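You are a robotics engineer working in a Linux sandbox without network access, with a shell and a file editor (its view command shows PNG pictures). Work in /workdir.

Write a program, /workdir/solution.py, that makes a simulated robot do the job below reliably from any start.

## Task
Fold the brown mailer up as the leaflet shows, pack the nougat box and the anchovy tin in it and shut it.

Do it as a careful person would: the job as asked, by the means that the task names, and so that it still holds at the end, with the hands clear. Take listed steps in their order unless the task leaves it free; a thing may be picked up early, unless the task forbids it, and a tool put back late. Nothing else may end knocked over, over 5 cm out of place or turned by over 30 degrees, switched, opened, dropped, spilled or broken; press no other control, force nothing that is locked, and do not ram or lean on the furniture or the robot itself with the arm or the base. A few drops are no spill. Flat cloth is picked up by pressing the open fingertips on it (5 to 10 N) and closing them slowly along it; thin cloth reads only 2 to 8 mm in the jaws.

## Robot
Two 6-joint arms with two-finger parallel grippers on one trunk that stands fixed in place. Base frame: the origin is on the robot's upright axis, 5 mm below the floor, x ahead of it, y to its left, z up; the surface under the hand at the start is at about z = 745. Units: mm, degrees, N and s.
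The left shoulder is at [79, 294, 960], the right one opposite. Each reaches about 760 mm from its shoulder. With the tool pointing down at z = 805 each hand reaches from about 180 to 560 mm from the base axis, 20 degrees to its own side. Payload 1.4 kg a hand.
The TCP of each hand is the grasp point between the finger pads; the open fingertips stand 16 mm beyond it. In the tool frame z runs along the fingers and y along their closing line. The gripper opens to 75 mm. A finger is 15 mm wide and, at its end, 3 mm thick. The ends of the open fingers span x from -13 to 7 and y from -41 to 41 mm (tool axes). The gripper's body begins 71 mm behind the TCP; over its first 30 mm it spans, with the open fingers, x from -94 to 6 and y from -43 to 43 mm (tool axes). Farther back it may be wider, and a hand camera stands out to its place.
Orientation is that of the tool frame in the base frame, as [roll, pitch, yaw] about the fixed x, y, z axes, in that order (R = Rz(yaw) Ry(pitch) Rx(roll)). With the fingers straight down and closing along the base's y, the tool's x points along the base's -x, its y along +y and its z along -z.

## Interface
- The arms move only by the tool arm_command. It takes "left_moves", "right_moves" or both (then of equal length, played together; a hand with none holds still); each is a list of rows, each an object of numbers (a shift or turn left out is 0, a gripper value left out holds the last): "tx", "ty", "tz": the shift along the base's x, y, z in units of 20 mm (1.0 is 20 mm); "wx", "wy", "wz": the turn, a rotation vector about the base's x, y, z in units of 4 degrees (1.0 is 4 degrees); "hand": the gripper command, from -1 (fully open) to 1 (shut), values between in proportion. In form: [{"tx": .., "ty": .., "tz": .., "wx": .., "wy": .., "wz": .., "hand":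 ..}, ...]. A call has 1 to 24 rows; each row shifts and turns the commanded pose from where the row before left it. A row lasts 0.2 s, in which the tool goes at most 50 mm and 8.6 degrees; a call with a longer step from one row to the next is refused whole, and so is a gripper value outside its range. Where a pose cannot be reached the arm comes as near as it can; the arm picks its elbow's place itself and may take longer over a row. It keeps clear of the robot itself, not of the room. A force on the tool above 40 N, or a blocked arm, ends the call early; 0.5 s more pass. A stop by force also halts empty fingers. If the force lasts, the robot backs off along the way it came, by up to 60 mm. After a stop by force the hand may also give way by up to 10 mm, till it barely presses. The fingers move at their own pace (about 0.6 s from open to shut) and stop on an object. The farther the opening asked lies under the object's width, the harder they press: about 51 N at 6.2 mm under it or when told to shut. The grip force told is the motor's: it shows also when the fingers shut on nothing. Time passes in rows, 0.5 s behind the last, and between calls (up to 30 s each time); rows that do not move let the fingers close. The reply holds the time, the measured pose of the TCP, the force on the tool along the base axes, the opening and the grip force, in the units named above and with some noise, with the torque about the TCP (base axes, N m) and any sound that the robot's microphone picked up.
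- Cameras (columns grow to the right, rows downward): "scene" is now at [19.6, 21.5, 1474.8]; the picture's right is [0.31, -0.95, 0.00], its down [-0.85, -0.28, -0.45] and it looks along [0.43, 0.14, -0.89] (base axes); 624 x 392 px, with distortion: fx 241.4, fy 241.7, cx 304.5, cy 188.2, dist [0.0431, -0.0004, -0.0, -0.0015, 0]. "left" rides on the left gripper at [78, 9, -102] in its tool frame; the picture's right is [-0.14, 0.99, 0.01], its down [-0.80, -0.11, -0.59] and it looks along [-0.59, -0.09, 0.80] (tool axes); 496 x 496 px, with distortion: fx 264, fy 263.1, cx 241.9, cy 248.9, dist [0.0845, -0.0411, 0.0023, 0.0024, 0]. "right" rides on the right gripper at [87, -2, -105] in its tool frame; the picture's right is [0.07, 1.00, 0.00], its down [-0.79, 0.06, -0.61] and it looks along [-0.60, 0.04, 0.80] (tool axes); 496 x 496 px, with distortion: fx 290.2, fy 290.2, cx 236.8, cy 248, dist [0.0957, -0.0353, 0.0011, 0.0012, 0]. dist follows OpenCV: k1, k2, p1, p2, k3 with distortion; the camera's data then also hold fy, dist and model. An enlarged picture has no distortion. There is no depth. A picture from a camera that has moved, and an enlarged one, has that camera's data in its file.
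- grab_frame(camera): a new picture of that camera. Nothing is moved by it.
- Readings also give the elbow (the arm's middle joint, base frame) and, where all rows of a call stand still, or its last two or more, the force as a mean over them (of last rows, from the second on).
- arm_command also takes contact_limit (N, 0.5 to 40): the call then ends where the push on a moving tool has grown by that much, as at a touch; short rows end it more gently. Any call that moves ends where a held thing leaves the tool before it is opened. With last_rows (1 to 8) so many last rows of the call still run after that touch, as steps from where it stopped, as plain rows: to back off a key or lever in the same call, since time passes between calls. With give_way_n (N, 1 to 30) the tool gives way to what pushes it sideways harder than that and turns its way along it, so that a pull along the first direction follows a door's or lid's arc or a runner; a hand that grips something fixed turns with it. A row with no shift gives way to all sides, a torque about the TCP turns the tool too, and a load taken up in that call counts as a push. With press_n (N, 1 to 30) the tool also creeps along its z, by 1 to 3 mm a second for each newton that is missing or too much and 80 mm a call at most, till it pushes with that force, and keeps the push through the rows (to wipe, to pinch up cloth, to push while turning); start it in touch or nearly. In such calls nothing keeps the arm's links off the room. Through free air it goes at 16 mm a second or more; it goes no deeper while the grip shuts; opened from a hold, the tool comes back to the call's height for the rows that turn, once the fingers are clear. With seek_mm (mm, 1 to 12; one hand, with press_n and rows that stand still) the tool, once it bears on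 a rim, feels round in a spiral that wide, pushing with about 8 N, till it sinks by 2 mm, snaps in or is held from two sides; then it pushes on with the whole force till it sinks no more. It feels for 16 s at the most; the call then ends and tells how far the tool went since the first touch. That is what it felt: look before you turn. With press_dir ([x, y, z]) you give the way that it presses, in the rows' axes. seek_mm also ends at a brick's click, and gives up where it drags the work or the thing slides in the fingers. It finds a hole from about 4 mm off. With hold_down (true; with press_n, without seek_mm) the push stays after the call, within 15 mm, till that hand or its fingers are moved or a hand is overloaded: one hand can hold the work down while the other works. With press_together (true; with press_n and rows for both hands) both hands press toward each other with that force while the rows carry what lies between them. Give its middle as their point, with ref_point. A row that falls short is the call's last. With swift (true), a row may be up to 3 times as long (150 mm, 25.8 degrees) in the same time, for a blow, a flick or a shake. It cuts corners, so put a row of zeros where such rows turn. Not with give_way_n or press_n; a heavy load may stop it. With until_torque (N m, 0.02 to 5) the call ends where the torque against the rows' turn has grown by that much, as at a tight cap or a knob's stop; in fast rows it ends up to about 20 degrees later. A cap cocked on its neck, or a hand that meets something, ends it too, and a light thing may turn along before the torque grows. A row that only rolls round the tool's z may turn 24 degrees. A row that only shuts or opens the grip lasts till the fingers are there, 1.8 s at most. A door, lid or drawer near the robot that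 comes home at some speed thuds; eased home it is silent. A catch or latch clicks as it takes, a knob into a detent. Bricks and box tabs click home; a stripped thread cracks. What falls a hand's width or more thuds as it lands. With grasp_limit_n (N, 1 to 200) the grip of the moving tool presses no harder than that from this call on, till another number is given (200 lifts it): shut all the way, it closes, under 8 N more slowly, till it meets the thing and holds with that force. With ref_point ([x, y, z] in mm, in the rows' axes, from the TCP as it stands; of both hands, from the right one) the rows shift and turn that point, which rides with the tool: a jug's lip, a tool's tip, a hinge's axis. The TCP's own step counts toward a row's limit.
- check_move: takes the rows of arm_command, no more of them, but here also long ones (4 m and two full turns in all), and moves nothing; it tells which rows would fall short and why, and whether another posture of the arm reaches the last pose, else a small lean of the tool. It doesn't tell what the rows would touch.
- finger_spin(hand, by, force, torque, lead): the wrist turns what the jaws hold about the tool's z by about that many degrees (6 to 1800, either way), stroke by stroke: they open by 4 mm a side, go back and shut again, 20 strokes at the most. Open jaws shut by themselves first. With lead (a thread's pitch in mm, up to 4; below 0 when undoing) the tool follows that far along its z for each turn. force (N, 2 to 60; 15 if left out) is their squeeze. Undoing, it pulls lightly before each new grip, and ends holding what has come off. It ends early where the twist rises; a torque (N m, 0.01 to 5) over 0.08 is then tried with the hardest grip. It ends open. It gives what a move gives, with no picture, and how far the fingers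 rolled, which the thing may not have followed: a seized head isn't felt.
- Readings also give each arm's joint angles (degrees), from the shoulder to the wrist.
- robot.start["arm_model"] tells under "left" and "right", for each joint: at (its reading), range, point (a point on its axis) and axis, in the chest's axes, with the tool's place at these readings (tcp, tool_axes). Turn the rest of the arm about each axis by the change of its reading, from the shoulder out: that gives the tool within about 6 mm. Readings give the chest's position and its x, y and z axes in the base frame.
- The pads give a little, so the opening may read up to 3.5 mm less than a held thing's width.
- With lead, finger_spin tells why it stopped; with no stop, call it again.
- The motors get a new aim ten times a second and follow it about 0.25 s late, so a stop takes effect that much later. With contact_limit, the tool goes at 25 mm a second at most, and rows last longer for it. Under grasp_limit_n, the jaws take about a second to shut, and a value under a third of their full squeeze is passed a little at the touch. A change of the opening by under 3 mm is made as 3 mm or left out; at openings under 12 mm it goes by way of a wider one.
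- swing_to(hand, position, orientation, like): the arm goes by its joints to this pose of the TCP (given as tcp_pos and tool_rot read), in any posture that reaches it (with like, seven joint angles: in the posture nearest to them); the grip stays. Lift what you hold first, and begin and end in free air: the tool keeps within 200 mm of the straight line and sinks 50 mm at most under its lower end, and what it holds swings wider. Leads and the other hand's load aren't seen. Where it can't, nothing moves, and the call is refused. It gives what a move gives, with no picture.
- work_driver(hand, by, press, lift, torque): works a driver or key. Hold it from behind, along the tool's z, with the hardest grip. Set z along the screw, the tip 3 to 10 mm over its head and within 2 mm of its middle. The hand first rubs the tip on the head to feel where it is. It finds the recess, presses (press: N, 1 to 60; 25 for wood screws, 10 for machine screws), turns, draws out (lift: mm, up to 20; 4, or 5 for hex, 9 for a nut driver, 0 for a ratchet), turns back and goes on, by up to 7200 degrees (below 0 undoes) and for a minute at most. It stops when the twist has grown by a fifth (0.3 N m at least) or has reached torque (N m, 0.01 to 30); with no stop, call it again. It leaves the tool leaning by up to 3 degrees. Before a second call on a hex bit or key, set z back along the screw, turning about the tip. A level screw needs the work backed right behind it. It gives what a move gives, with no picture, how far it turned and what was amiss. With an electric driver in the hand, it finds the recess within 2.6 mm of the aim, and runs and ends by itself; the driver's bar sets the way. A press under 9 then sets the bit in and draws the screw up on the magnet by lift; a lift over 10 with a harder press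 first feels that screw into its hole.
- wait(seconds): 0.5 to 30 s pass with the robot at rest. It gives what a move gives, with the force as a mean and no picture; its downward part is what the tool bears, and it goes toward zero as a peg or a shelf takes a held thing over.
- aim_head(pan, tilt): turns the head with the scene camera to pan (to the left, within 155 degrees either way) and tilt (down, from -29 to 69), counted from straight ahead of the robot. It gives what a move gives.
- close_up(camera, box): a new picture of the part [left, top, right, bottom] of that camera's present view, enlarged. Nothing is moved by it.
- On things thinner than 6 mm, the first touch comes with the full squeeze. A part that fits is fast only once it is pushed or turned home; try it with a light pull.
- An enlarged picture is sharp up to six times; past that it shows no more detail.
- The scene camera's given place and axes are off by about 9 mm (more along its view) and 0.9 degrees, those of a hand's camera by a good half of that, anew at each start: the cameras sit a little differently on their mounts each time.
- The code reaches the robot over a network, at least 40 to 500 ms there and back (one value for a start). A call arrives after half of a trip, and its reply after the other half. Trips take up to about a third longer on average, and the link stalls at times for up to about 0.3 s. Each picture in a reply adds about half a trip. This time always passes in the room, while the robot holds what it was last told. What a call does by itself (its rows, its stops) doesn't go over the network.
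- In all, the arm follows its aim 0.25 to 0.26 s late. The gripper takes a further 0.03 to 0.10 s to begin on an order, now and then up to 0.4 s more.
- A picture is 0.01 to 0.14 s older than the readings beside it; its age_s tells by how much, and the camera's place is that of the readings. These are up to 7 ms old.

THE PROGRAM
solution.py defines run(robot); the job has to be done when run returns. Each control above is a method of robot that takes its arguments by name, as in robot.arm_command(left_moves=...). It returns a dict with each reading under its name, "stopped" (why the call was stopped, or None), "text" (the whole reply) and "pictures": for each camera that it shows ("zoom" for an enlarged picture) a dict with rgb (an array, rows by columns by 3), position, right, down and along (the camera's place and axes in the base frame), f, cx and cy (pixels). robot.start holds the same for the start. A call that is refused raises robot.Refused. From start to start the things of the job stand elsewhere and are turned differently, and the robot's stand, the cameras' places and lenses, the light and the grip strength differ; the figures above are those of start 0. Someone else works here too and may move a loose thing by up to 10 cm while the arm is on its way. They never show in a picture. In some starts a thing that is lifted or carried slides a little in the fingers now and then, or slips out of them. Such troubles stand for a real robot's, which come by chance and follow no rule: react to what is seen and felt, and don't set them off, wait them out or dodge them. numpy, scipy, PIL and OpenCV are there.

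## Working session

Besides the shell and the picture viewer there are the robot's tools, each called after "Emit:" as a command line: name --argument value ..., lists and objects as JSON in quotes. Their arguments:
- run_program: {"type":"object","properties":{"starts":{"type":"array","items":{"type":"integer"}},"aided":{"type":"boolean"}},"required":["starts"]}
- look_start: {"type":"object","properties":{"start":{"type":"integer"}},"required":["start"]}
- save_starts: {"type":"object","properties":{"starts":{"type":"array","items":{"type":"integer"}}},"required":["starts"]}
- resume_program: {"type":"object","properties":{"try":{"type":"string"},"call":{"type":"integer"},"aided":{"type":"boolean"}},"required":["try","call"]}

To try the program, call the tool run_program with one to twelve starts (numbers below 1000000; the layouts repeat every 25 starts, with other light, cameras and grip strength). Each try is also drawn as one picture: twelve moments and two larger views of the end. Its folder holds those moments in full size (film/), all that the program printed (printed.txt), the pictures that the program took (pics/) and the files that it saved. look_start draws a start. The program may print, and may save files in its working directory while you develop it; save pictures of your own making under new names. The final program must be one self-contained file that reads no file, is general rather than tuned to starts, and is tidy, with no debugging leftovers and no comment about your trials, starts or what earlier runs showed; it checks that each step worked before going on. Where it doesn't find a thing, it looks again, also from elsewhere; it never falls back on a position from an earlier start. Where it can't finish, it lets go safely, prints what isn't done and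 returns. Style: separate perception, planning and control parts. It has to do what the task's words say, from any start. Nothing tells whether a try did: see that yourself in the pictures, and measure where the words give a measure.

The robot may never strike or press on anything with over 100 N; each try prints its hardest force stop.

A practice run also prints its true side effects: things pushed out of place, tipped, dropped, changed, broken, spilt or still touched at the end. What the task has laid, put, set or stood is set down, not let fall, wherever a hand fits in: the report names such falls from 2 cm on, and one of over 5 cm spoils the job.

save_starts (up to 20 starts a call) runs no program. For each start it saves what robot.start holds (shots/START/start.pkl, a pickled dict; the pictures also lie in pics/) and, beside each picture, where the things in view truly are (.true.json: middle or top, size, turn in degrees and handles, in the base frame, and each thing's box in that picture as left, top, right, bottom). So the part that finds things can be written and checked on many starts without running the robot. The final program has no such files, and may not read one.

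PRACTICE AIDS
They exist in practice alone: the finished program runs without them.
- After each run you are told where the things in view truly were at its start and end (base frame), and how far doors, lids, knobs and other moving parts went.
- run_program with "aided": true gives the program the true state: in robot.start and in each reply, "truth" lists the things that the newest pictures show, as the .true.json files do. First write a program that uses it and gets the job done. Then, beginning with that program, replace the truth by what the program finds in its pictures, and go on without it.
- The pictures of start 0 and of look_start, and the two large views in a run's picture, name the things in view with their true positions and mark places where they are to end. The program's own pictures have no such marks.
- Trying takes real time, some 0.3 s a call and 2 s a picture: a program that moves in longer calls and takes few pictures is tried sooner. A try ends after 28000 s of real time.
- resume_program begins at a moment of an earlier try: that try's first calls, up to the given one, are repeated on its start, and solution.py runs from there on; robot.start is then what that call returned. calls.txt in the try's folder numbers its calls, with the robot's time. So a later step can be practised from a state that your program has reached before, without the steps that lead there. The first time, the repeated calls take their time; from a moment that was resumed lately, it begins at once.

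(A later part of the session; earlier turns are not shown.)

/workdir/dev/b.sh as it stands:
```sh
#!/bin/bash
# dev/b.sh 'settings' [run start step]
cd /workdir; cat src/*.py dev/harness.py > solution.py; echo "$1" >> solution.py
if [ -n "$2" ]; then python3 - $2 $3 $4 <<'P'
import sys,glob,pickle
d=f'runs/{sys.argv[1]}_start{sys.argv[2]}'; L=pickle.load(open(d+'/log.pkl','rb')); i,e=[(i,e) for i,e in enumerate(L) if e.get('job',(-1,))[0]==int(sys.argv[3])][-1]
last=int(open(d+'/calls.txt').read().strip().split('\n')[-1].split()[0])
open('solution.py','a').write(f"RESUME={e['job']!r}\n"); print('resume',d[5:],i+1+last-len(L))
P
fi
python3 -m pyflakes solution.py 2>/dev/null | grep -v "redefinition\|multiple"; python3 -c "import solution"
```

View /workdir/dev/m.png

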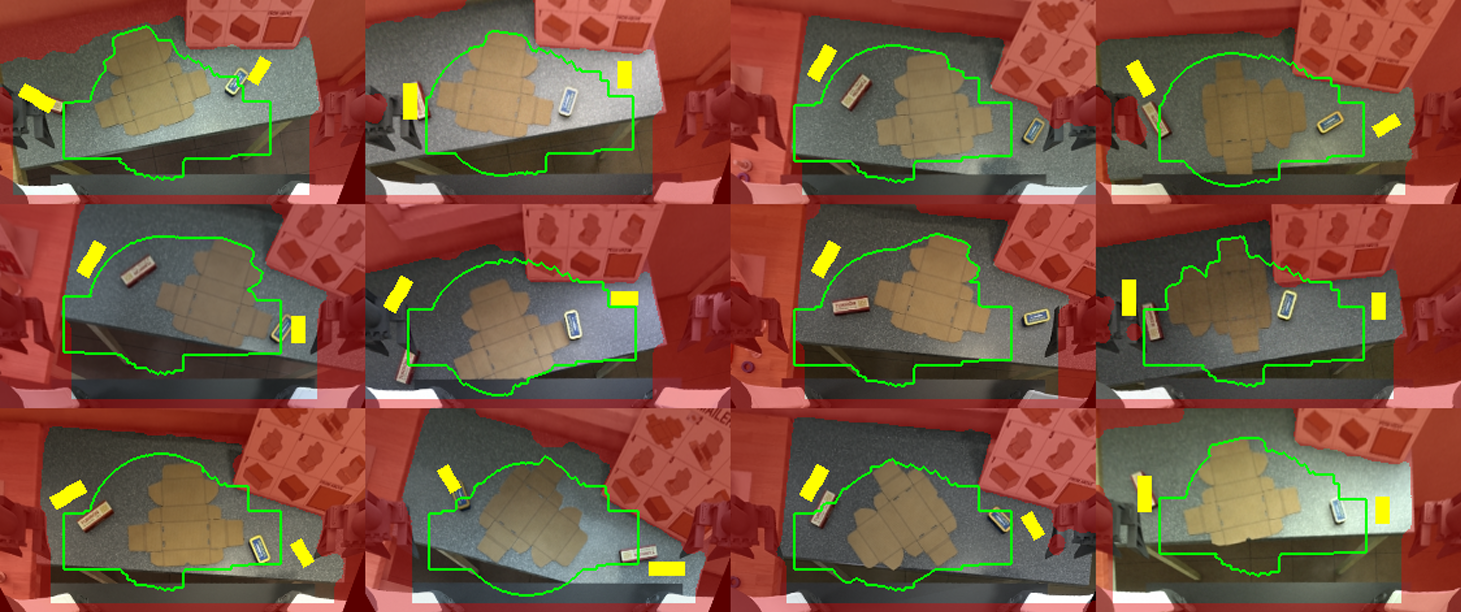

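```bash
cd /workdir && dev/b.sh 'UPTO=99'
```

```text
(no output)
```

Emit:
run_program --starts '[26,29,30,31,38,43]' --aided true

```text
start 26: the program ran to its end; ended at 941 s after 551 calls; force stops 0; side effects: none; picture: runs/059_start26/film.png
truly, at the start (base frame, mm): brown mailer middle [480.0, 114.0, 744.0], turned -72.0 degrees; nougat box middle [461.0, 516.0, 751.0], turned -109.0 degrees; brown mailer inside top [484.0, 115.0, 745.0], turned -72.0 degrees; anchovy tin middle [535.0, -206.0, 752.0], turned -36.0 degrees; brown mailer left front ear middle [366.0, 197.0, 744.0], turned to -0.0 degrees (shut 90.0, open 0.0); brown mailer left inner wall middle [421.0, 296.0, 744.0], turned to 0.0 degrees (shut 90.0, open 0.0); brown mailer left wall top middle [432.0, 264.0, 744.0], turned to 0.0 degrees (shut 90.0, open 0.0); brown mailer left outer wall middle [442.0, 232.0, 744.0], turned to -0.0 degrees (shut 90.0, open 0.0); brown mailer front wall middle [400.0, 88.0, 744.0], turned to 0.0 degrees (shut 90.0, open 0.0); brown mailer left back ear middle [524.0, 248.0, 744.0], turned to 0.0 degrees (shut 90.0, open 0.0); brown mailer back wall middle [560.0, 140.0, 744.0], turned to -0.0 degrees (shut 90.0, open 0.0); brown mailer right front ear middle [435.0, -20.0, 744.0], turned to -0.0 degrees (shut 90.0, open 0.0); brown mailer left lid wing middle [608.0, 265.0, 744.0], turned to 0.0 degrees (shut 90.0, open 0.0); brown mailer right outer wall middle [518.0, -4.0, 744.0], turned to -0.0 degrees (shut 90.0, open 0.0); brown mailer lid middle [639.0, 165.0, 744.0], turned to -0.0 degrees (shut 90.0, open 0.0); brown mailer right back ear middle [594.0, 31.0, 744.0], turned to -0.0 degrees (shut 90.0, open 0.0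)
truly, at the end (base frame, mm): brown mailer middle [439.0, 59.0, 744.0], turned -93.0 degrees; nougat box middle [483.0, 564.0, 751.0], turned -120.0 degrees; brown mailer inside top [443.0, 58.0, 745.0], turned -93.0 degrees; anchovy tin middle [593.0, -290.0, 752.0], turned -29.0 degrees; brown mailer right inner wall middle [430.0, -132.0, 744.0], turned to 0.0 degrees (shut 90.0, open 0.0); brown mailer left inner wall middle [447.0, 250.0, 744.0], turned to -0.0 degrees (shut 90.0, open 0.0); brown mailer right wall top middle [432.0, -99.0, 744.0], turned to -0.0 degrees (shut 90.0, open 0.0); brown mailer right front ear middle [404.0, -31.0, 773.0], turned to 88.5 degrees (shut 90.0, open 0.0); brown mailer left wall top middle [446.0, 216.0, 744.0], turned to 0.0 degrees (shut 90.0, open 0.0); brown mailer left front ear middle [412.0, 151.0, 773.0], turned to 86.9 degrees (shut 90.0, open 0.0); brown mailer right outer wall middle [433.0, -65.0, 744.0], turned to 0.2 degrees (shut 90.0, open 0.0); brown mailer left outer wall middle [444.0, 182.0, 744.0], turned to 0.0 degrees (shut 90.0, open 0.0); brown mailer right back ear middle [470.0, -35.0, 776.0], turned to 85.1 degrees (shut 90.0, open 0.0); brown mailer right lid wing middle [536.0, -50.0, 840.0], turned to 0.0 degrees (shut 90.0, open 0.0); brown mailer left back ear middle [478.0, 149.0, 776.0], turned to 84.0 degrees (shut 90.0, open 0.0); brown mailer left lid wing middle [546.0, 158.0, 840.0], turned to 0.1 degrees (shut 90.0, open 0.0)
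truly, parts that move: brown mailer left front ear turns from 90 (shut) to 0 (open) degrees: -0 at the start, -76.2 to 148.6 on the way, 86.9 at the end; brown mailer left inner wall turns from 90 (shut) to 0 (open) degrees: 0 at the start, 0 to 0 on the way, -0 at the end; brown mailer left wall top turns from 90 (shut) to 0 (open) degrees: 0 at the start, 0 to 0 on the way, 0 at the end; brown mailer left outer wall turns from 90 (shut) to 0 (open) degrees: -0 at the start, -0 to 1.1 on the way, 0 at the end; brown mailer front wall turns from 90 (shut) to 0 (open) degrees: 0 at the start, 0 to 160.4 on the way, 89.6 at the end; brown mailer left back ear turns from 90 (shut) to 0 (open) degrees: 0 at the start, -22.8 to 148.3 on the way, 84 at the end; brown mailer back wall turns from 90 (shut) to 0 (open) degrees: -0 at the start, -0 to 144.7 on the way, 80.2 at the end; brown mailer right front ear turns from 90 (shut) to 0 (open) degrees: -0 at the start, -76.2 to 152.6 on the way, 88.5 at the end

start 29: the program ran to its end; ended at 1164 s after 703 calls; force stops 2, the hardest at 40 N; side effects: none; picture: runs/059_start29/film.png
truly, at the start (base frame, mm): brown mailer middle [405.0, 170.0, 734.0], turned -174.0 degrees; nougat box middle [393.0, 462.0, 741.0], turned 31.0 degrees; brown mailer inside top [406.0, 166.0, 736.0], turned -174.0 degrees; anchovy tin middle [382.0, -194.0, 743.0], turned 121.0 degrees; brown mailer right lid wing middle [320.0, -8.0, 734.0], turned to 0.0 degrees (shut 90.0, open 0.0); brown mailer right back ear middle [301.0, 76.0, 734.0], turned to 0.0 degrees (shut 90.0, open 0.0); brown mailer right front ear middle [284.0, 241.0, 734.0], turned to -0.0 degrees (shut 90.0, open 0.0); brown mailer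 right wall top middle [249.0, 154.0, 734.0], turned to -0.0 degrees (shut 90.0, open 0.0); brown mailer right outer wall middle [282.0, 157.0, 734.0], turned to -0.0 degrees (shut 90.0, open 0.0); brown mailer right inner wall middle [215.0, 150.0, 734.0], turned to -0.0 degrees (shut 90.0, open 0.0); brown mailer lid middle [423.0, 4.0, 734.0], turned to -0.0 degrees (shut 90.0, open 0.0); brown mailer back wall middle [415.0, 86.0, 734.0], turned to -0.0 degrees (shut 90.0, open 0.0); brown mailer front wall middle [396.0, 254.0, 734.0], turned to 0.0 degrees (shut 90.0, open 0.0); brown mailer tuck flap middle [432.0, -75.0, 734.0], turned to -0.0 degrees (shut 90.0, open 0.0); brown mailer left lid wing middle [527.0, 15.0, 734.0], turned to 0.0 degrees (shut 90.0, open 0.0); brown mailer left front ear middle [510.0, 265.0, 734.0], turned to -0.0 degrees (shut 90.0, open 0.0)
truly, at the end (base frame, mm): brown mailer middle [457.0, 82.0, 734.0], turned -92.0 degrees; nougat box middle [396.0, 544.0, 741.0], turned 31.0 degrees; brown mailer inside top [461.0, 82.0, 736.0], turned -92.0 degrees; anchovy tin middle [386.0, -412.0, 743.0], turned 120.0 degrees; brown mailer left lid wing middle [568.0, 182.0, 825.0], turned to -0.7 degrees (shut 90.0, open 0.0); brown mailer left front ear middle [430.0, 175.0, 763.0], turned to 84.5 degrees (shut 90.0, open 0.0); brown mailer left back ear middle [496.0, 172.0, 767.0], turned to 85.8 degrees (shut 90.0, open 0.0); brown mailer right inner wall middle [450.0, -109.0, 734.0], turned to -0.3 degrees (shut 90.0, open 0.0); brown mailer left inner wall middle [464.0, 273.0, 734.0], turned to -0.0 degrees (shut 90.0, open 0.0); brown mailer left wall top middle [462.0, 240.0, 734.0], turned to -0.0 degrees (shut 90.0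, open 0.0); brown mailer left outer wall middle [461.0, 206.0, 734.0], turned to 0.0 degrees (shut 90.0, open 0.0); brown mailer right wall top middle [451.0, -76.0, 735.0], turned to -0.3 degrees (shut 90.0, open 0.0); brown mailer right front ear middle [423.0, -11.0, 763.0], turned to 81.4 degrees (shut 90.0, open 0.0); brown mailer front wall middle [403.0, 84.0, 764.0], turned to 90.0 degrees (shut 90.0, open 0.0); brown mailer lid middle [564.0, 78.0, 825.0], turned to -44.1 degrees (shut 90.0, open 0.0); brown mailer right outer wall middle [452.0, -42.0, 734.0], turned to 0.4 degrees (shut 90.0, open 0.0)
truly, parts that move: brown mailer right lid wing turns from 90 (shut) to 0 (open) degrees: 0 at the start, -1.3 to 0.1 on the way, -1.3 at the end; brown mailer right back ear turns from 90 (shut) to 0 (open) degrees: 0 at the start, -70.2 to 144.5 on the way, 84.4 at the end; brown mailer right front ear turns from 90 (shut) to 0 (open) degrees: -0 at the start, -72.9 to 146.8 on the way, 81.4 at the end; brown mailer right wall top turns from 90 (shut) to 0 (open) degrees: -0 at the start, -0.5 to 0.1 on the way, -0.3 at the end; brown mailer right outer wall turns from 90 (shut) to 0 (open) degrees: -0 at the start, -0 to 1.6 on the way, 0.4 at the end; brown mailer right inner wall turns from 90 (shut) to 0 (open) degrees: -0 at the start, -0.3 to 0.1 on the way, -0.3 at the end; brown mailer lid turns from 90 (shut) to 0 (open) degrees: -0 at the start, -80.7 to 6.9 on the way, -44.1 at the end; brown mailer back wall turns from 90 (shut) to 0 (open) degrees: -0 at the start, -0.1 to 158.7 on the way, 80.1 at the end

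start 30: the program ran to its end; ended at 986 s after 615 calls; force stops 0; side effects: none; picture: runs/059_start30/film.png
truly, at the start (base frame, mm): brown mailer middle [450.0, -121.0, 748.0], turned -107.0 degrees; nougat box middle [595.0, 167.0, 755.0], turned 126.0 degrees; brown mailer inside top [454.0, -122.0, 750.0], turned -107.0 degrees; anchovy tin middle [374.0, -380.0, 756.0], turned -35.0 degrees; brown mailer right front ear middle [337.0, -205.0, 748.0], turned to -0.0 degrees (shut 90.0, open 0.0); brown mailer front wall middle [370.0, -96.0, 748.0], turned to 0.0 degrees (shut 90.0, open 0.0); brown mailer right outer wall middle [414.0, -240.0, 748.0], turned to -0.0 degrees (shut 90.0, open 0.0); brown mailer right wall top middle [404.0, -272.0, 748.0], turned to 0.0 degrees (shut 90.0, open 0.0); brown mailer right inner wall middle [394.0, -304.0, 748.0], turned to 0.0 degrees (shut 90.0, open 0.0); brown mailer right back ear middle [496.0, -254.0, 748.0], turned to -0.0 degrees (shut 90.0, open 0.0); piston middle [388.0, 671.0, 771.0], turned -46.0 degrees; brown mailer left front ear middle [404.0, 12.0, 748.0], turned to -0.0 degrees (shut 90.0, open 0.0); brown mailer back wall middle [531.0, -146.0, 748.0], turned to -0.0 degrees (shut 90.0, open 0.0); steel barrel middle [528.0, 643.0, 792.0], turned -44.0 degrees; brown mailer left outer wall middle [487.0, -3.0, 748.0], turned to -0.0 degrees (shut 90.0, open 0.0); brown mailer left wall top middle [497.0, 30.0, 748.0], turned to 0.0 degrees (shut 90.0, open 0.0)
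truly, at the end (base frame, mm): brown mailer middle [455.0, 16.0, 748.0], turned -56.0 degrees; nougat box middle [632.0, 359.0, 755.0], turned 151.0 degrees; brown mailer inside top [458.0, 18.0, 750.0], turned -56.0 degrees; anchovy tin middle [386.0, -455.0, 756.0], turned -30.0 degrees; brown mailer left lid wing middle [484.0, 161.0, 840.0], turned to -1.3 degrees (shut 90.0, open 0.0); brown mailer left inner wall middle [349.0, 175.0, 749.0], turned to 0.5 degrees (shut 90.0, open 0.0); brown mailer right front ear middle [480.0, -78.0, 778.0], turned to 84.3 degrees (shut 90.0, open 0.0); brown mailer front wall middle [409.0, -14.0, 778.0], turned to 88.5 degrees (shut 90.0, open 0.0); brown mailer left wall top middle [367.0, 148.0, 748.0], turned to 0.6 degrees (shut 90.0, open 0.0); brown mailer right inner wall middle [537.0, -107.0, 797.0], turned to 46.3 degrees (shut 90.0, open 0.0); brown mailer left back ear middle [430.0, 118.0, 780.0], turned to 70.3 degrees (shut 90.0, open 0.0); brown mailer left outer wall middle [386.0, 119.0, 748.0], turned to 0.1 degrees (shut 90.0, open 0.0); brown mailer right wall top middle [540.0, -112.0, 766.0], turned to 45.8 degrees (shut 90.0, open 0.0); brown mailer right outer wall middle [523.0, -86.0, 755.0], turned to 13.9 degrees (shut 90.0, open 0.0); brown mailer left front ear middle [378.0, 75.0, 778.0], turned to 85.1 degrees (shut 90.0, open 0.0); brown mailer right back ear middle [535.0, -42.0, 780.0], turned to 82.6 degrees (shut 90.0, open 0.0)
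truly, parts that move: brown mailer right front ear turns from 90 (shut) to 0 (open) degrees: -0 at the start, -72.6 to 147.2 on the way, 84.3 at the end; brown mailer front wall turns from 90 (shut) to 0 (open) degrees: 0 at the start, 0 to 159.3 on the way, 88.5 at the end; brown mailer right outer wall turns from 90 (shut) to 0 (open) degrees: -0 at the start, -0 to 90.4 on the way, 13.9 at the end; brown mailer right wall top turns from 90 (shut) to 0 (open) degrees: 0 at the start, 0 to 99.4 on the way, 45.8 at the end; brown mailer right inner wall turns from 90 (shut) to 0 (open) degrees: 0 at the start, 0 to 100.5 on the way, 46.3 at the end; brown mailer right back ear turns from 90 (shut) to 0 (open) degrees: -0 at the start, -72 to 146.4 on the way, 82.6 at the end; brown mailer left front ear turns from 90 (shut) to 0 (open) degrees: -0 at the start, -72.6 to 148.6 on the way, 85.1 at the end; brown mailer back wall turns from 90 (shut) to 0 (open) degrees: -0 at the start, -0 to 159.2 on the way, 81.8 at the end

start 31: the program ran to its end; ended at 304 s after 170 calls; force stops 0; side effects: parcel tin was dropped, not set down; anchovy tin was let fall 6 cm into its place; picture: runs/059_start31/film.png
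truly, at the start (base frame, mm): brown mailer middle [292.0, 138.0, 743.0], turned -70.0 degrees; nougat box middle [241.0, 533.0, 750.0], turned -19.0 degrees; brown mailer inside top [295.0, 139.0, 744.0], turned -70.0 degrees; anchovy tin middle [387.0, -98.0, 750.0], turned 12.0 degrees; brown mailer right front ear middle [251.0, 3.0, 743.0], turned to -0.0 degrees (shut 90.0, open 0.0); brown mailer right outer wall middle [333.0, 21.0, 743.0], turned to -0.0 degrees (shut 90.0, open 0.0); brown mailer right wall top middle [344.0, -11.0, 743.0], turned to 0.0 degrees (shut 90.0, open 0.0); brown mailer right inner wall middle [356.0, -42.0, 743.0], turned to 0.0 degrees (shut 90.0, open 0.0); brown mailer front wall middle [212.0, 109.0, 743.0], turned to 0.0 degrees (shut 90.0, open 0.0); brown mailer right back ear middle [408.0, 58.0, 743.0], turned to -0.0 degrees (shut 90.0, open 0.0); brown mailer left inner wall middle [228.0, 318.0, 743.0], turned to 0.0 degrees (shut 90.0, open 0.0); brown mailer left wall top middle [239.0, 286.0, 743.0], turned to 0.0 degrees (shut 90.0, open 0.0); brown mailer left back ear middle [332.0, 273.0, 743.0], turned to 0.0 degrees (shut 90.0, open 0.0); brown mailer back wall middle [371.0, 166.0, 743.0], turned to -0.0 degrees (shut 90.0, open 0.0); brown mailer left outer wall middle [250.0, 254.0, 743.0], turned to -0.0 degrees (shut 90.0, open 0.0); brown mailer left lid wing middle [415.0, 292.0, 743.0], turned to 0.0 degrees (shut 90.0, open 0.0)
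truly, at the end (base frame, mm): brown mailer middle [292.0, 138.0, 743.0], turned -70.0 degrees; nougat box middle [235.0, 603.0, 750.0], turned 0.0 degrees; brown mailer inside top [295.0, 139.0, 744.0], turned -70.0 degrees; anchovy tin middle [507.0, 410.0, 750.0], turned -42.0 degrees; brown mailer left inner wall middle [228.0, 318.0, 743.0], turned to 0.0 degrees (shut 90.0, open 0.0); brown mailer left wall top middle [239.0, 286.0, 743.0], turned to 0.0 degrees (shut 90.0, open 0.0); brown mailer left back ear middle [332.0, 273.0, 743.0], turned to 0.0 degrees (shut 90.0, open 0.0); brown mailer left outer wall middle [250.0, 254.0, 743.0], turned to -0.0 degrees (shut 90.0, open 0.0); brown mailer left lid wing middle [415.0, 292.0, 743.0], turned to 0.0 degrees (shut 90.0, open 0.0); brown mailer left front ear middle [175.0, 217.0, 743.0], turned to -0.0 degrees (shut 90.0, open 0.0); brown mailer back wall middle [371.0, 166.0, 743.0], turned to -0.0 degrees (shut 90.0, open 0.0); brown mailer right inner wall middle [356.0, -42.0, 743.0], turned to 0.0 degrees (shut 90.0, open 0.0); brown mailer lid middle [450.0, 194.0, 743.0], turned to -0.0 degrees (shut 90.0, open 0.0); brown mailer right wall top middle [344.0, -11.0, 743.0], turned to 0.0 degrees (shut 90.0, open 0.0); brown mailer front wall middle [212.0, 109.0, 743.0], turned to 0.0 degrees (shut 90.0, open 0.0); brown mailer right front ear middle [251.0, 3.0, 743.0], turned to -0.0 degrees (shut 90.0, open 0.0)
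truly, parts that move: brown mailer right front ear turns from 90 (shut) to 0 (open) degrees: -0 at the start, -0 to -0 on the way, -0 at the end; brown mailer right outer wall turns from 90 (shut) to 0 (open) degrees: -0 at the start, -0 to -0 on the way, -0 at the end; brown mailer right wall top turns from 90 (shut) to 0 (open) degrees: 0 at the start, 0 to 0 on the way, 0 at the end; brown mailer right inner wall turns from 90 (shut) to 0 (open) degrees: 0 at the start, 0 to 0 on the way, 0 at the end; brown mailer front wall turns from 90 (shut) to 0 (open) degrees: 0 at the start, 0 to 0 on the way, 0 at the end; brown mailer right back ear turns from 90 (shut) to 0 (open) degrees: -0 at the start, -0 to -0 on the way, -0 at the end; brown mailer left inner wall turns from 90 (shut) to 0 (open) degrees: 0 at the start, 0 to 0 on the way, 0 at the end; brown mailer left wall top turns from 90 (shut) to 0 (open) degrees: 0 at the start, 0 to 0 on the way, 0 at the end

start 38: the program ran to its end; ended at 1136 s after 564 calls; force stops 0; side effects: none; picture: runs/059_start38/film.png
truly, at the start (base frame, mm): brown mailer middle [470.0, 102.0, 736.0], turned 143.0 degrees; nougat box middle [298.0, -346.0, 743.0], turned 99.0 degrees; brown mailer inside top [468.0, 99.0, 737.0], turned 143.0 degrees; anchovy tin middle [515.0, 331.0, 744.0], turned 19.0 degrees; brown mailer tuck flap middle [322.0, -95.0, 736.0], turned to -0.0 degrees (shut 90.0, open 0.0); brown mailer right lid wing middle [286.0, 30.0, 736.0], turned to 0.0 degrees (shut 90.0, open 0.0); brown mailer lid middle [370.0, -32.0, 736.0], turned to -0.0 degrees (shut 90.0, open 0.0); brown mailer left lid wing middle [453.0, -95.0, 736.0], turned to 0.0 degrees (shut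 90.0, open 0.0); brown mailer right back ear middle [329.0, 104.0, 736.0], turned to -0.0 degrees (shut 90.0, open 0.0); brown mailer back wall middle [419.0, 34.0, 736.0], turned to -0.0 degrees (shut 90.0, open 0.0); steel barrel middle [496.0, 750.0, 780.0], turned -131.0 degrees; piston middle [421.0, 810.0, 758.0], turned -97.0 degrees; brown mailer left back ear middle [511.0, -32.0, 736.0], turned to 0.0 degrees (shut 90.0, open 0.0); brown mailer right outer wall middle [371.0, 177.0, 736.0], turned to -0.0 degrees (shut 90.0, open 0.0); brown mailer right wall top middle [344.0, 197.0, 736.0], turned to 0.0 degrees (shut 90.0, open 0.0); brown mailer right inner wall middle [317.0, 217.0, 736.0], turned to 0.0 degrees (shut 90.0, open 0.0)
truly, at the end (base frame, mm): brown mailer middle [442.0, 28.0, 736.0], turned -94.0 degrees; nougat box middle [283.0, -418.0, 743.0], turned 149.0 degrees; brown mailer inside top [446.0, 28.0, 737.0], turned -94.0 degrees; anchovy tin middle [600.0, 368.0, 744.0], turned 29.0 degrees; brown mailer right inner wall middle [427.0, -162.0, 736.0], turned to -0.0 degrees (shut 90.0, open 0.0); brown mailer right wall top middle [430.0, -129.0, 736.0], turned to 0.0 degrees (shut 90.0, open 0.0); brown mailer right front ear middle [404.0, -62.0, 765.0], turned to 81.4 degrees (shut 90.0, open 0.0); brown mailer right outer wall middle [432.0, -95.0, 736.0], turned to 0.2 degrees (shut 90.0, open 0.0); brown mailer left inner wall middle [457.0, 219.0, 736.0], turned to 0.0 degrees (shut 90.0, open 0.0); brown mailer right lid wing middle [530.0, -83.0, 835.0], turned to 0.0 degrees (shut 90.0, open 0.0); brown mailer right back ear middle [468.0, -66.0, 767.0], turned to 84.5 degrees (shut 90.0, open 0.0); mailer leaflet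 middle [511.0, -433.0, 867.0], turned -119.0 degrees; brown mailer left wall top middle [454.0, 186.0, 736.0], turned to -0.0 degrees (shut 90.0, open 0.0); brown mailer left front ear middle [418.0, 123.0, 765.0], turned to 84.0 degrees (shut 90.0, open 0.0); brown mailer left outer wall middle [452.0, 152.0, 736.0], turned to 0.0 degrees (shut 90.0, open 0.0); brown mailer front wall middle [388.0, 33.0, 766.0], turned to 89.0 degrees (shut 90.0, open 0.0)
truly, parts that move: brown mailer tuck flap turns from 90 (shut) to 0 (open) degrees: -0 at the start, -12 to 43 on the way, -2.6 at the end; brown mailer right lid wing turns from 90 (shut) to 0 (open) degrees: 0 at the start, 0 to 0.1 on the way, 0 at the end; brown mailer lid turns from 90 (shut) to 0 (open) degrees: -0 at the start, -67.9 to 6.7 on the way, -37.4 at the end; brown mailer left lid wing turns from 90 (shut) to 0 (open) degrees: 0 at the start, 0 to 0.1 on the way, 0 at the end; brown mailer right back ear turns from 90 (shut) to 0 (open) degrees: -0 at the start, -38.4 to 147.9 on the way, 84.5 at the end; brown mailer back wall turns from 90 (shut) to 0 (open) degrees: -0 at the start, -0 to 149.5 on the way, 84.1 at the end; brown mailer left back ear turns from 90 (shut) to 0 (open) degrees: 0 at the start, -38.4 to 149.1 on the way, 85.7 at the end; brown mailer right outer wall turns from 90 (shut) to 0 (open) degrees: -0 at the start, -0 to 1 on the way, 0.2 at the end

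start 43: the program ran to its end; ended at 891 s after 464 calls; force stops 1, the hardest at 40 N; side effects: none; picture: runs/059_start43/film.png
truly, at the start (base frame, mm): brown mailer middle [464.0, 137.0, 747.0], turned -78.0 degrees; nougat box middle [536.0, 508.0, 754.0], turned 24.0 degrees; brown mailer inside top [468.0, 138.0, 749.0], turned -78.0 degrees; anchovy tin middle [457.0, -228.0, 756.0], turned -164.0 degrees; brown mailer right front ear middle [406.0, 8.0, 747.0], turned to -0.0 degrees (shut 90.0, open 0.0); brown mailer front wall middle [382.0, 120.0, 747.0], turned to 0.0 degrees (shut 90.0, open 0.0); brown mailer right wall top middle [496.0, -18.0, 747.0], turned to -0.0 degrees (shut 90.0, open 0.0); brown mailer right outer wall middle [489.0, 15.0, 747.0], turned to -0.0 degrees (shut 90.0, open 0.0); brown mailer right inner wall middle [503.0, -50.0, 747.0], turned to 0.0 degrees (shut 90.0, open 0.0); steel barrel middle [365.0, 768.0, 795.0], turned -85.0 degrees; brown mailer left inner wall middle [425.0, 324.0, 747.0], turned to 0.0 degrees (shut 90.0, open 0.0); brown mailer left front ear middle [359.0, 231.0, 747.0], turned to -0.0 degrees (shut 90.0, open 0.0); piston middle [286.0, 803.0, 772.0], turned -51.0 degrees; brown mailer left wall top middle [432.0, 291.0, 747.0], turned to 0.0 degrees (shut 90.0, open 0.0); brown mailer right back ear middle [569.0, 43.0, 747.0], turned to -0.0 degrees (shut 90.0, open 0.0); brown mailer left outer wall middle [439.0, 258.0, 747.0], turned to -0.0 degrees (shut 90.0, open 0.0)
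truly, at the end (base frame, mm): brown mailer middle [443.0, 33.0, 747.0], turned -20.0 degrees; nougat box middle [529.0, 545.0, 754.0], turned -1.0 degrees; brown mailer inside top [445.0, 37.0, 749.0], turned -20.0 degrees; anchovy tin middle [475.0, -399.0, 756.0], turned -180.0 degrees; brown mailer left lid wing middle [387.0, 181.0, 841.0], turned to 0.1 degrees (shut 90.0, open 0.0); brown mailer tuck flap middle [501.0, 188.0, 905.0], turned to -2.2 degrees (shut 90.0, open 0.0); brown mailer left back ear middle [361.0, 139.0, 771.0], turned to 0.6 degrees (shut 90.0, open 0.0); brown mailer lid middle [485.0, 145.0, 840.0], turned to -0.2 degrees (shut 90.0, open 0.0); brown mailer left front ear middle [319.0, 5.0, 777.0], turned to -42.7 degrees (shut 90.0, open 0.0); brown mailer front wall middle [425.0, -17.0, 778.0], turned to 90.5 degrees (shut 90.0, open 0.0); brown mailer left inner wall middle [264.0, 100.0, 747.0], turned to -0.0 degrees (shut 90.0, open 0.0); brown mailer left wall top middle [295.0, 88.0, 747.0], turned to -0.0 degrees (shut 90.0, open 0.0); brown mailer right front ear middle [520.0, -69.0, 777.0], turned to -42.6 degrees (shut 90.0, open 0.0); brown mailer left outer wall middle [327.0, 76.0, 747.0], turned to 0.0 degrees (shut 90.0, open 0.0); brown mailer back wall middle [468.0, 101.0, 772.0], turned to 55.2 degrees (shut 90.0, open 0.0); brown mailer right lid wing middle [583.0, 109.0, 841.0], turned to 0.0 degrees (shut 90.0, open 0.0)
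truly, parts that move: brown mailer right front ear turns from 90 (shut) to 0 (open) degrees: -0 at the start, -75.8 to 0.3 on the way, -42.6 at the end; brown mailer front wall turns from 90 (shut) to 0 (open) degrees: 0 at the start, 0 to 160.3 on the way, 90.5 at the end; brown mailer right wall top turns from 90 (shut) to 0 (open) degrees: -0 at the start, -0.1 to 0.1 on the way, 0 at the end; brown mailer right outer wall turns from 90 (shut) to 0 (open) degrees: -0 at the start, -0 to 2.9 on the way, 0.1 at the end; brown mailer right inner wall turns from 90 (shut) to 0 (open) degrees: 0 at the start, 0 to 0.1 on the way, 0.1 at the end; brown mailer left inner wall turns from 90 (shut) to 0 (open) degrees: 0 at the start, 0 to 0 on the way, -0 at the end; brown mailer left front ear turns from 90 (shut) to 0 (open) degrees: -0 at the start, -75.8 to 0.7 on the way, -42.7 at the end; brown mailer left wall top turns from 90 (shut) to 0 (open) degrees: 0 at the start, 0 to 0 on the way, -0 at the end
```

```bash
cd /workdir && for d in runs/059*; do echo $d; grep -E "^==" $d/out.txt | tail -1;  grep -E "^(EXC|DONE|TROUBLE|NOTE)" $d/out.txt | cut -c1-250; done
```

```text
runs/059_start26
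== 6 roll in the right side #485 t756 cpu25
NOTE 125 ['stopped in row 6 (right hand): the held thing left the tool; the commanded pose is now the measured one'] ['park', 'carry']
TROUBLE a move was cut short: stopped in row 6 (right hand): the held thing left the tool; the commanded pose is now the measured one
NOTE 354 ['the right forearm leant on something, up to 5 N'] ['push_back_wall', 'push_round']
NOTE 355 ['the right forearm leant on something, up to 5 N'] ['raise_back_wall', 'push_back_wall']
NOTE 356 ['the right forearm leant on something, up to 5 N'] ['raise_back_wall', 'lift_off']
TROUBLE it did not take
TROUBLE it did not take
TROUBLE it did not take
EXC Trouble('it did not take') ['<lambda>:1570', 'roll_in:1805', 'achieve:1594']
runs/059_start29
== 6 roll in the right side #580 t888 cpu25
NOTE 212 ['stopped in row 2 (right hand): the force on the tool passed its limit at 40 N (the readings are from after the stop); the commanded pose is now the measured one'] ['drag_toward', 'drag']
TROUBLE a move was cut short: stopped in row 2 (right hand): the force on the tool passed its limit at 40 N (the readings are from after the stop); the commanded pose is now the measured one
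NOTE 539 ['stopped in row 16 (right hand): the force on the tool passed its limit at 40 N (the readings are from after the stop); the commanded pose is now the measured one'] ['fold_ears', 'fold_ear']
TROUBLE a move was cut short: stopped in row 16 (right hand): the force on the tool passed its limit at 40 N (the readings are from after the stop); the commanded pose is now the measured one
NOTE 548 ['the right forearm leant on something, up to 4 N'] ['fold_ears', 'fold_ear']
NOTE 625 ['right hand out of reach, approached as far as the arm can: row 1 (row 1: the arm would meet the other arm; short by 8.0 mm and 1.0 degrees)'] ['operation', 'roll_side']
TROUBLE a move was cut short: out of reach
TROUBLE it did not take
EXC Trouble('it did not take') ['<lambda>:1570', 'roll_in:1805', 'achieve:1594']
runs/059_start30
== 6 roll in the right side #511 t769 cpu28
NOTE 550 ['stopped in row 1 (right hand): the held thing left the tool; the commanded pose is now the measured one'] ['operation', 'roll_side']
TROUBLE a move was cut short: stopped in row 1 (right hand): the held thing left the tool; the commanded pose is now the measured one
TROUBLE the right hand cannot reach [ 566. -153.  786.]
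EXC Trouble('the right hand cannot reach [ 566. -153.  786.]') ['<lambda>:1570', 'roll_in:1805', 'achieve:1594']
runs/059_start31
== 1 make room for the work #85 t134 cpu11
NOTE 126 ['the left forearm leant on something, up to 14 N', 'stopped in row 12 (left hand): the arm was blocked (forearm on something outside); the commanded pose is now the measured one'] ['park', 'carry']
TROUBLE a move was cut short: stopped in row 12 (left hand): the arm was blocked (forearm on something outside); the commanded pose is now the measured one
NOTE 127 ['the left forearm leant on something, up to 10 N'] ['achieve', 'withdraw']
NOTE 128 ['the left forearm leant on something, up to 7 N'] ['withdraw', 'rest']
NOTE 147 ['the left forearm leant on something, up to 47 N', 'hardest press of base, trunk or arm so far: 47 N', 'stopped in row 10 (left hand): the arm was blocked (forearm on something outside); the commanded pose is now the measured one ['park', '
TROUBLE a move was cut short: stopped in row 10 (left hand): the arm was blocked (forearm on something outside); the commanded pose is now the measured one
NOTE 148 ['the left forearm leant on something, up to 36 N', 'hardest press of base, trunk or arm so far: 47 N', 'stopped in row 11 (left hand): the arm was blocked; the commanded pose is now the measured one'] ['achieve', 'withdraw']
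NOTE 149 ['the left forearm leant on something, up to 5 N', 'hardest press of base, trunk or arm so far: 47 N'] ['achieve', 'withdraw']
NOTE 150 ['hardest press of base, trunk or arm so far: 47 N'] ['withdraw', 'rest']
NOTE 153 ['hardest press of base, trunk or arm so far: 47 N'] ['carry', 'hover_over']
NOTE 156 ['hardest press of base, trunk or arm so far: 47 N'] ['hover_over', 'rest']
NOTE 157 ['hardest press of base, trunk or arm so far: 47 N'] ['find_packet', 'stand_aside']
NOTE 160 ['hardest press of base, trunk or arm so far: 47 N'] ['hover_over', 'rest']
NOTE 161 ['hardest press of base, trunk or arm so far: 47 N'] ['carry', 'hover_over']
NOTE 164 ['hardest press of base, trunk or arm so far: 47 N'] ['carry', 'pick']
NOTE 166 ['the left forearm leant on something, up to 48 N', 'hardest press of base, trunk or arm so far: 47 N', 'stopped in row 13 (left hand): the arm was blocked (forearm on something outside); the commanded pose is now the measured one ['park', '
TROUBLE a move was cut short: stopped in row 13 (left hand): the arm was blocked (forearm on something outside); the commanded pose is now the measured one
NOTE 167 ['hardest press of base, trunk or arm so far: 47 N'] ['achieve', 'withdraw']
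NOTE 168 ['hardest press of base, trunk or arm so far: 47 N'] ['withdraw', 'rest']
EXC Trouble('a move was cut short: stopped in row 13 (left hand): the arm was blocked (forearm on something outside); the commanded pose is now the measured one') ['make_room:1695', 'achieve:1594']
runs/059_start38
== 6 roll in the right side #492 t908 cpu22
NOTE 361 ['the right forearm leant on something, up to 6 N'] ['push_back_wall', 'push_round']
NOTE 362 ['the right forearm leant on something, up to 6 N'] ['raise_back_wall', 'push_back_wall']
NOTE 363 ['the right forearm leant on something, up to 6 N'] ['raise_back_wall', 'lift_off']
TROUBLE it did not take
TROUBLE it did not take
TROUBLE it did not take
EXC Trouble('it did not take') ['<lambda>:1570', 'roll_in:1805', 'achieve:1594']
runs/059_start43
== 4 raise the back wall #319 t577 cpu17
NOTE 345 ['stopped in row 6 (left hand): the force on the tool passed its limit at 40 N (the readings are from after the stop); the commanded pose is now the measured one'] ['lift_lid', 'take']
TROUBLE a move was cut short: stopped in row 6 (left hand): the force on the tool passed its limit at 40 N (the readings are from after the stop); the commanded pose is now the measured one
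NOTE 350 ['right hand out of reach, approached as far as the arm can: row 2 (row 2: the arm is stretched; short by 6.0 mm and 0.0 degrees)'] ['withdraw', 'rest']
NOTE 351 ['right hand out of reach, approached as far as the arm can: row 1 (row 1: the arm is stretched; short by 16.0 mm and 3.0 degrees)'] ['achieve', 'withdraw']
NOTE 352 ['right hand out of reach, approached as far as the arm can: row 1 (row 1: the arm is stretched; short by 10.0 mm and 1.0 degrees)'] ['achieve', 'withdraw']
NOTE 354 ['right hand out of reach, approached as far as the arm can: row 2 (row 2: the arm is stretched; short by 7.0 mm and 2.0 degrees)'] ['hold_base', 'press']
TROUBLE a move was cut short: out of reach
NOTE 357 ['right hand out of reach, approached as far as the arm can: row 1 (row 1: the arm is stretched; short by 19.0 mm and 3.0 degrees)'] ['achieve', 'withdraw']
NOTE 358 ['right hand out of reach, approached as far as the arm can: row 1 (row 1: the arm is stretched; short by 13.0 mm and 2.0 degrees)'] ['achieve', 'withdraw']
NOTE 359 ['right hand out of reach, approached as far as the arm can: row 1 (row 1: the arm is stretched; short by 11.0 mm and 2.0 degrees)'] ['achieve', 'withdraw']
NOTE 397 ["right hand out of reach, approached as far as the arm can: row 5 (row 5: the arm can't take that pose from this posture; short by 4.0 mm and 1.0 degrees)"] ['achieve', 'rest']
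TROUBLE a move was cut short: out of reach
NOTE 401 ["right hand out of reach, approached as far as the arm can: row 1 (row 1: the arm can't take that pose from this posture; short by 8.0 mm and 1.0 degrees)"] ['achieve', 'withdraw']
NOTE 402 ['right hand out of reach, approached as far as the arm can: row 1 (row 1: the arm is stretched; short by 13.0 mm and 2.0 degrees)'] ['achieve', 'withdraw']
NOTE 403 ['right hand out of reach, approached as far as the arm can: row 2 (row 2: the arm is stretched; short by 9.0 mm and 1.0 degrees)'] ['achieve', 'withdraw']
EXC Trouble('a move was cut short: out of reach') ['raise_back_wall:1789', 'achieve:1594']
```

```bash
cd /workdir && sed -n '/== 1/,$p' runs/059_start26/out.txt | grep -v NOTE | cut -c1-190
```

```text
== 1 make room for the work #85 t117 cpu8
stations [[415.0, 80.0], [415.0, 80.0], [415.0, 40.0], [410.0, 10.0]]
SAW #98 nou [466.9 509.1 740.7] 71 -> ([-1.0, 4.2], 0) c0.63 true ([461.0, 516.0, 751.0], -109.0, 0) left p15 [71 60] w12
. picked #100 t139 l e[0 0 0] F[0 0 0] w48.7 | 480 114 -72
. carried #102 t141 l e[-3 -2 -1] F[0 0 0] w48.7 | 480 114 -72
. placed #114 t151 l e[2 1 3] F[0 0 -1] w48.7 | 480 114 -72
SAW #117 nou [485. 560. 740.7] 60 -> ([2.8, 3.3], 0) c0.71 true ([483.0, 564.0, 751.0], -120.0, 0)
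LOOK #119 t160 q0.97 482 109 -73 (+2 -5 -2 -1)
SAW #122 anc [533.4 -209.2 740.7] 144 -> ([-1.1, -2.8], -1) c0.58 true ([535.0, -206.0, 752.0], -36.0, 0) right p15 [324 330] w13
. picked #124 t173 r e[2 0 0] F[0 0 0] w47.0 | 480 114 -72
TROUBLE a move was cut short: stopped in row 6 (right hand): the held thing left the tool; the commanded pose is now the measured one
LOOK #129 t184 q0.97 482 109 -73 (+2 -5 -2 -1)
SAW #132 anc [532.3 -212. 740.7] 143 -> ([-1.1, 3.2], 0) c0.58 true ([534.0, -203.0, 752.0], -36.0, 0) right p15 [323 330] w13
. picked #134 t197 r e[0 1 1] F[0 0 0] w47.0 | 480 114 -72
. carried #136 t200 r e[-1 -3 1] F[0 0 0] w47.0 | 480 114 -72
. placed #148 t209 r e[0 -1 3] F[0 0 -1] w47.0 | 480 114 -72
SAW #151 anc [590. -295. 740.7] 150 -> ([1.1, -1.2], 0) c0.61 true ([593.0, -290.0, 752.0], -29.0, 0)
LOOK #153 t219 q0.97 482 109 -73 (+2 -5 -2 -1)
== 2 lay the blank straight #154 t220 cpu12
. drag [-105. 170. 1.5] to [415. 80.] -73 #169 t239 l e[0 1 1] F[-3 -2 -7] w0.0
. drag [114. 82. 1.5] #169 t239 r e[1 -2 1] F[-3 -1 -7] w0.0
LOOK #171 t244 q1.00 419 77 -72 (+3 -4 -2 -1)
. drag [0. 240. 1.5] to [415.5 79.6] -12 #195 t272 l e[0 0 3] F[-4 1 -7] w0.0
. drag [185. -0. 1.5] #195 t272 r e[-1 1 0] F[1 3 -7] w0.0
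LOOK #197 t278 q1.00 404 84 -18 (+4 -3 -2 -1) fw=-0 bw=-2(-0)
. drag [-0. 240. 1.5] to [415. 80.] -3 #210 t295 l e[1 -2 2] F[-4 2 -7] w0.0
. drag [185. 0. 1.5] #210 t295 r e[1 3 0] F[1 1 -7] w0.0
LOOK #212 t302 q1.00 403 73 -8 (+4 -3 -2 -0) fw=-2(0)
== 3 raise the front wall #213 t303 cpu14
. stroke 68.9 7.4 #219 t321 l e[-3 -1 1] F[0 0 -24] w68.3 | 399 75 -8 fw=14
. stroke 68.3 7.2 #225 t335 l e[-4 0 0] F[0 0 -24] w66.9 | 399 74 -8 fw=25
LOOK #230 t345 q1.00 402 71 -8 (+3 -3 -2 -0) fw=11(9)
. pushed #256 t381 r e[0 1 -3] F[-1 0 0] w0.0 | 404 68 -7 fw=51
LOOK #261 t391 q0.92 407 64 -8 (+3 -3 -2 -1) fw=51
. pushed #287 t429 r e[0 -3 2] F[1 5 -10] w0.0 | 407 64 -7 fw=160 lfe=-76 rfe=-76
LOOK #292 t439 q0.99 411 60 -7 (+3 -3 -2 -0) fw=94 lfe=-43 rfe=-43
== 4 raise the back wall #293 t441 cpu17
. stroke 56.8 13.4 #298 t458 l e[-1 5 0] F[0 0 -24] w56.3 | 408 66 -7 fw=95 t=13
. stroke 56.3 9.8 #304 t472 l e[-1 5 0] F[0 0 -24] w55.4 | 408 68 -7 t=24
. stroke 55.2 11.1 #310 t487 l e[0 7 0] F[0 0 -24] w51.5 | 408 69 -7 t=43
LOOK #315 t496 q0.99 412 65 -7 (+4 -3 -2 -0) t=24(18)
. lifted #326 t531 l e[5 3 1] F[0 0 0] w40.3 | 409 69 -7 bw=43 lfe=-42 rfe=-42 t=-1
. pushed #353 t560 l e[3 16 0] F[-3 -9 -15] w0.0 | 409 66 -7 bw=145 lbe=-23 l=-66 rbe=-23 t=-3
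LOOK #358 t572 q0.98 410 63 -8 (+1 -3 -2 -1) bw=80 l=-36 t=1(-3) lbe=-9 low=2(0) lwt=-2(-0) rbe=-8
== 5 fold in the ears #359 t577 cpu23
LOOK #365 t598 q0.98 419 44 -89 (+3 -3 -2 -1) bw=76 t=-4
. pushed #393 t634 l e[-3 1 1] F[0 -1 -2] w0.0 | 416 47 -88 bw=75 fw=89 lbe=-9 lfe=149 l=-36 rbe=-9
. pushed #418 t663 l e[1 0 0] F[0 -1 -1] w0.0 | 416 48 -88 lbe=146 lfe=87
LOOK #423 t674 q0.99 419 44 -89 (+3 -4 -2 -1) fw=88 lfe=88 lbe=84
. pushed #454 t713 r e[-1 -1 -2] F[0 1 -2] w0.0 | 419 47 -87 lbe=84 rfe=151
. pushed #479 t743 r e[1 -1 -1] F[0 0 0] w0.0 | 419 47 -87 rbe=146 rfe=89
LOOK #484 t754 q0.99 421 43 -88 (+2 -4 -2 -1) rfe=89 rbe=85
== 6 roll in the right side #485 t756 cpu25
. turned #489 t769 r e[1 1 2] F[0 0 0] w2.5 | 420 48 -87 bw=86 rbe=89
LOOK #492 t776 q0.99 423 44 -88 (+3 -4 -2 -1) bw=82
. turned #496 t790 r e[1 2 2] F[0 0 0] w2.5 | 422 49 -88
LOOK #499 t796 q0.99 424 45 -88 (+2 -4 -2 -0)
. turned #503 t810 r e[1 2 2] F[0 0 0] w2.5 | 424 51 -89
LOOK #506 t817 q0.99 427 47 -89 (+3 -4 -2 -0)
TROUBLE it did not take
LOOK #507 t817 q0.99 427 47 -89 (+3 -4 -2 -0)
. turned #511 t831 r e[1 2 3] F[0 0 0] w2.5 | 426 53 -89
LOOK #514 t838 q0.99 429 49 -90 (+3 -4 -2 -1)
. turned #518 t852 r e[0 1 3] F[0 0 0] w2.5 | 427 54 -90
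LOOK #521 t858 q0.99 430 50 -90 (+3 -4 -2 -0)
. turned #525 t872 r e[0 2 3] F[0 0 0] w2.5 | 431 56 -91
LOOK #528 t879 q0.99 434 53 -91 (+3 -3 -2 -0)
TROUBLE it did not take
LOOK #529 t879 q0.99 434 53 -91 (+3 -3 -2 -0) rlw=9(0)
. turned #533 t893 r e[1 2 3] F[0 0 0] w2.5 | 433 57 -91
LOOK #536 t900 q0.99 436 53 -91 (+3 -4 -2 -0) rlw=10(0)
. turned #540 t914 r e[1 1 4] F[0 0 0] w2.5 | 438 59 -92
LOOK #543 t920 q0.99 440 55 -93 (+2 -4 -2 -1) rlw=10(0)
. turned #547 t934 r e[1 0 2] F[0 0 0] w2.5 | 439 59 -93
LOOK #550 t940 q0.99 441 55 -93 (+2 -4 -2 -0) rlw=9(0)
TROUBLE it did not take
LOOK #551 t940 q0.99 441 55 -93 (+2 -4 -2 -0) rlw=9(0)
EXC Trouble('it did not take') ['<lambda>:1570', 'roll_in:1805', 'achieve:1594']
```

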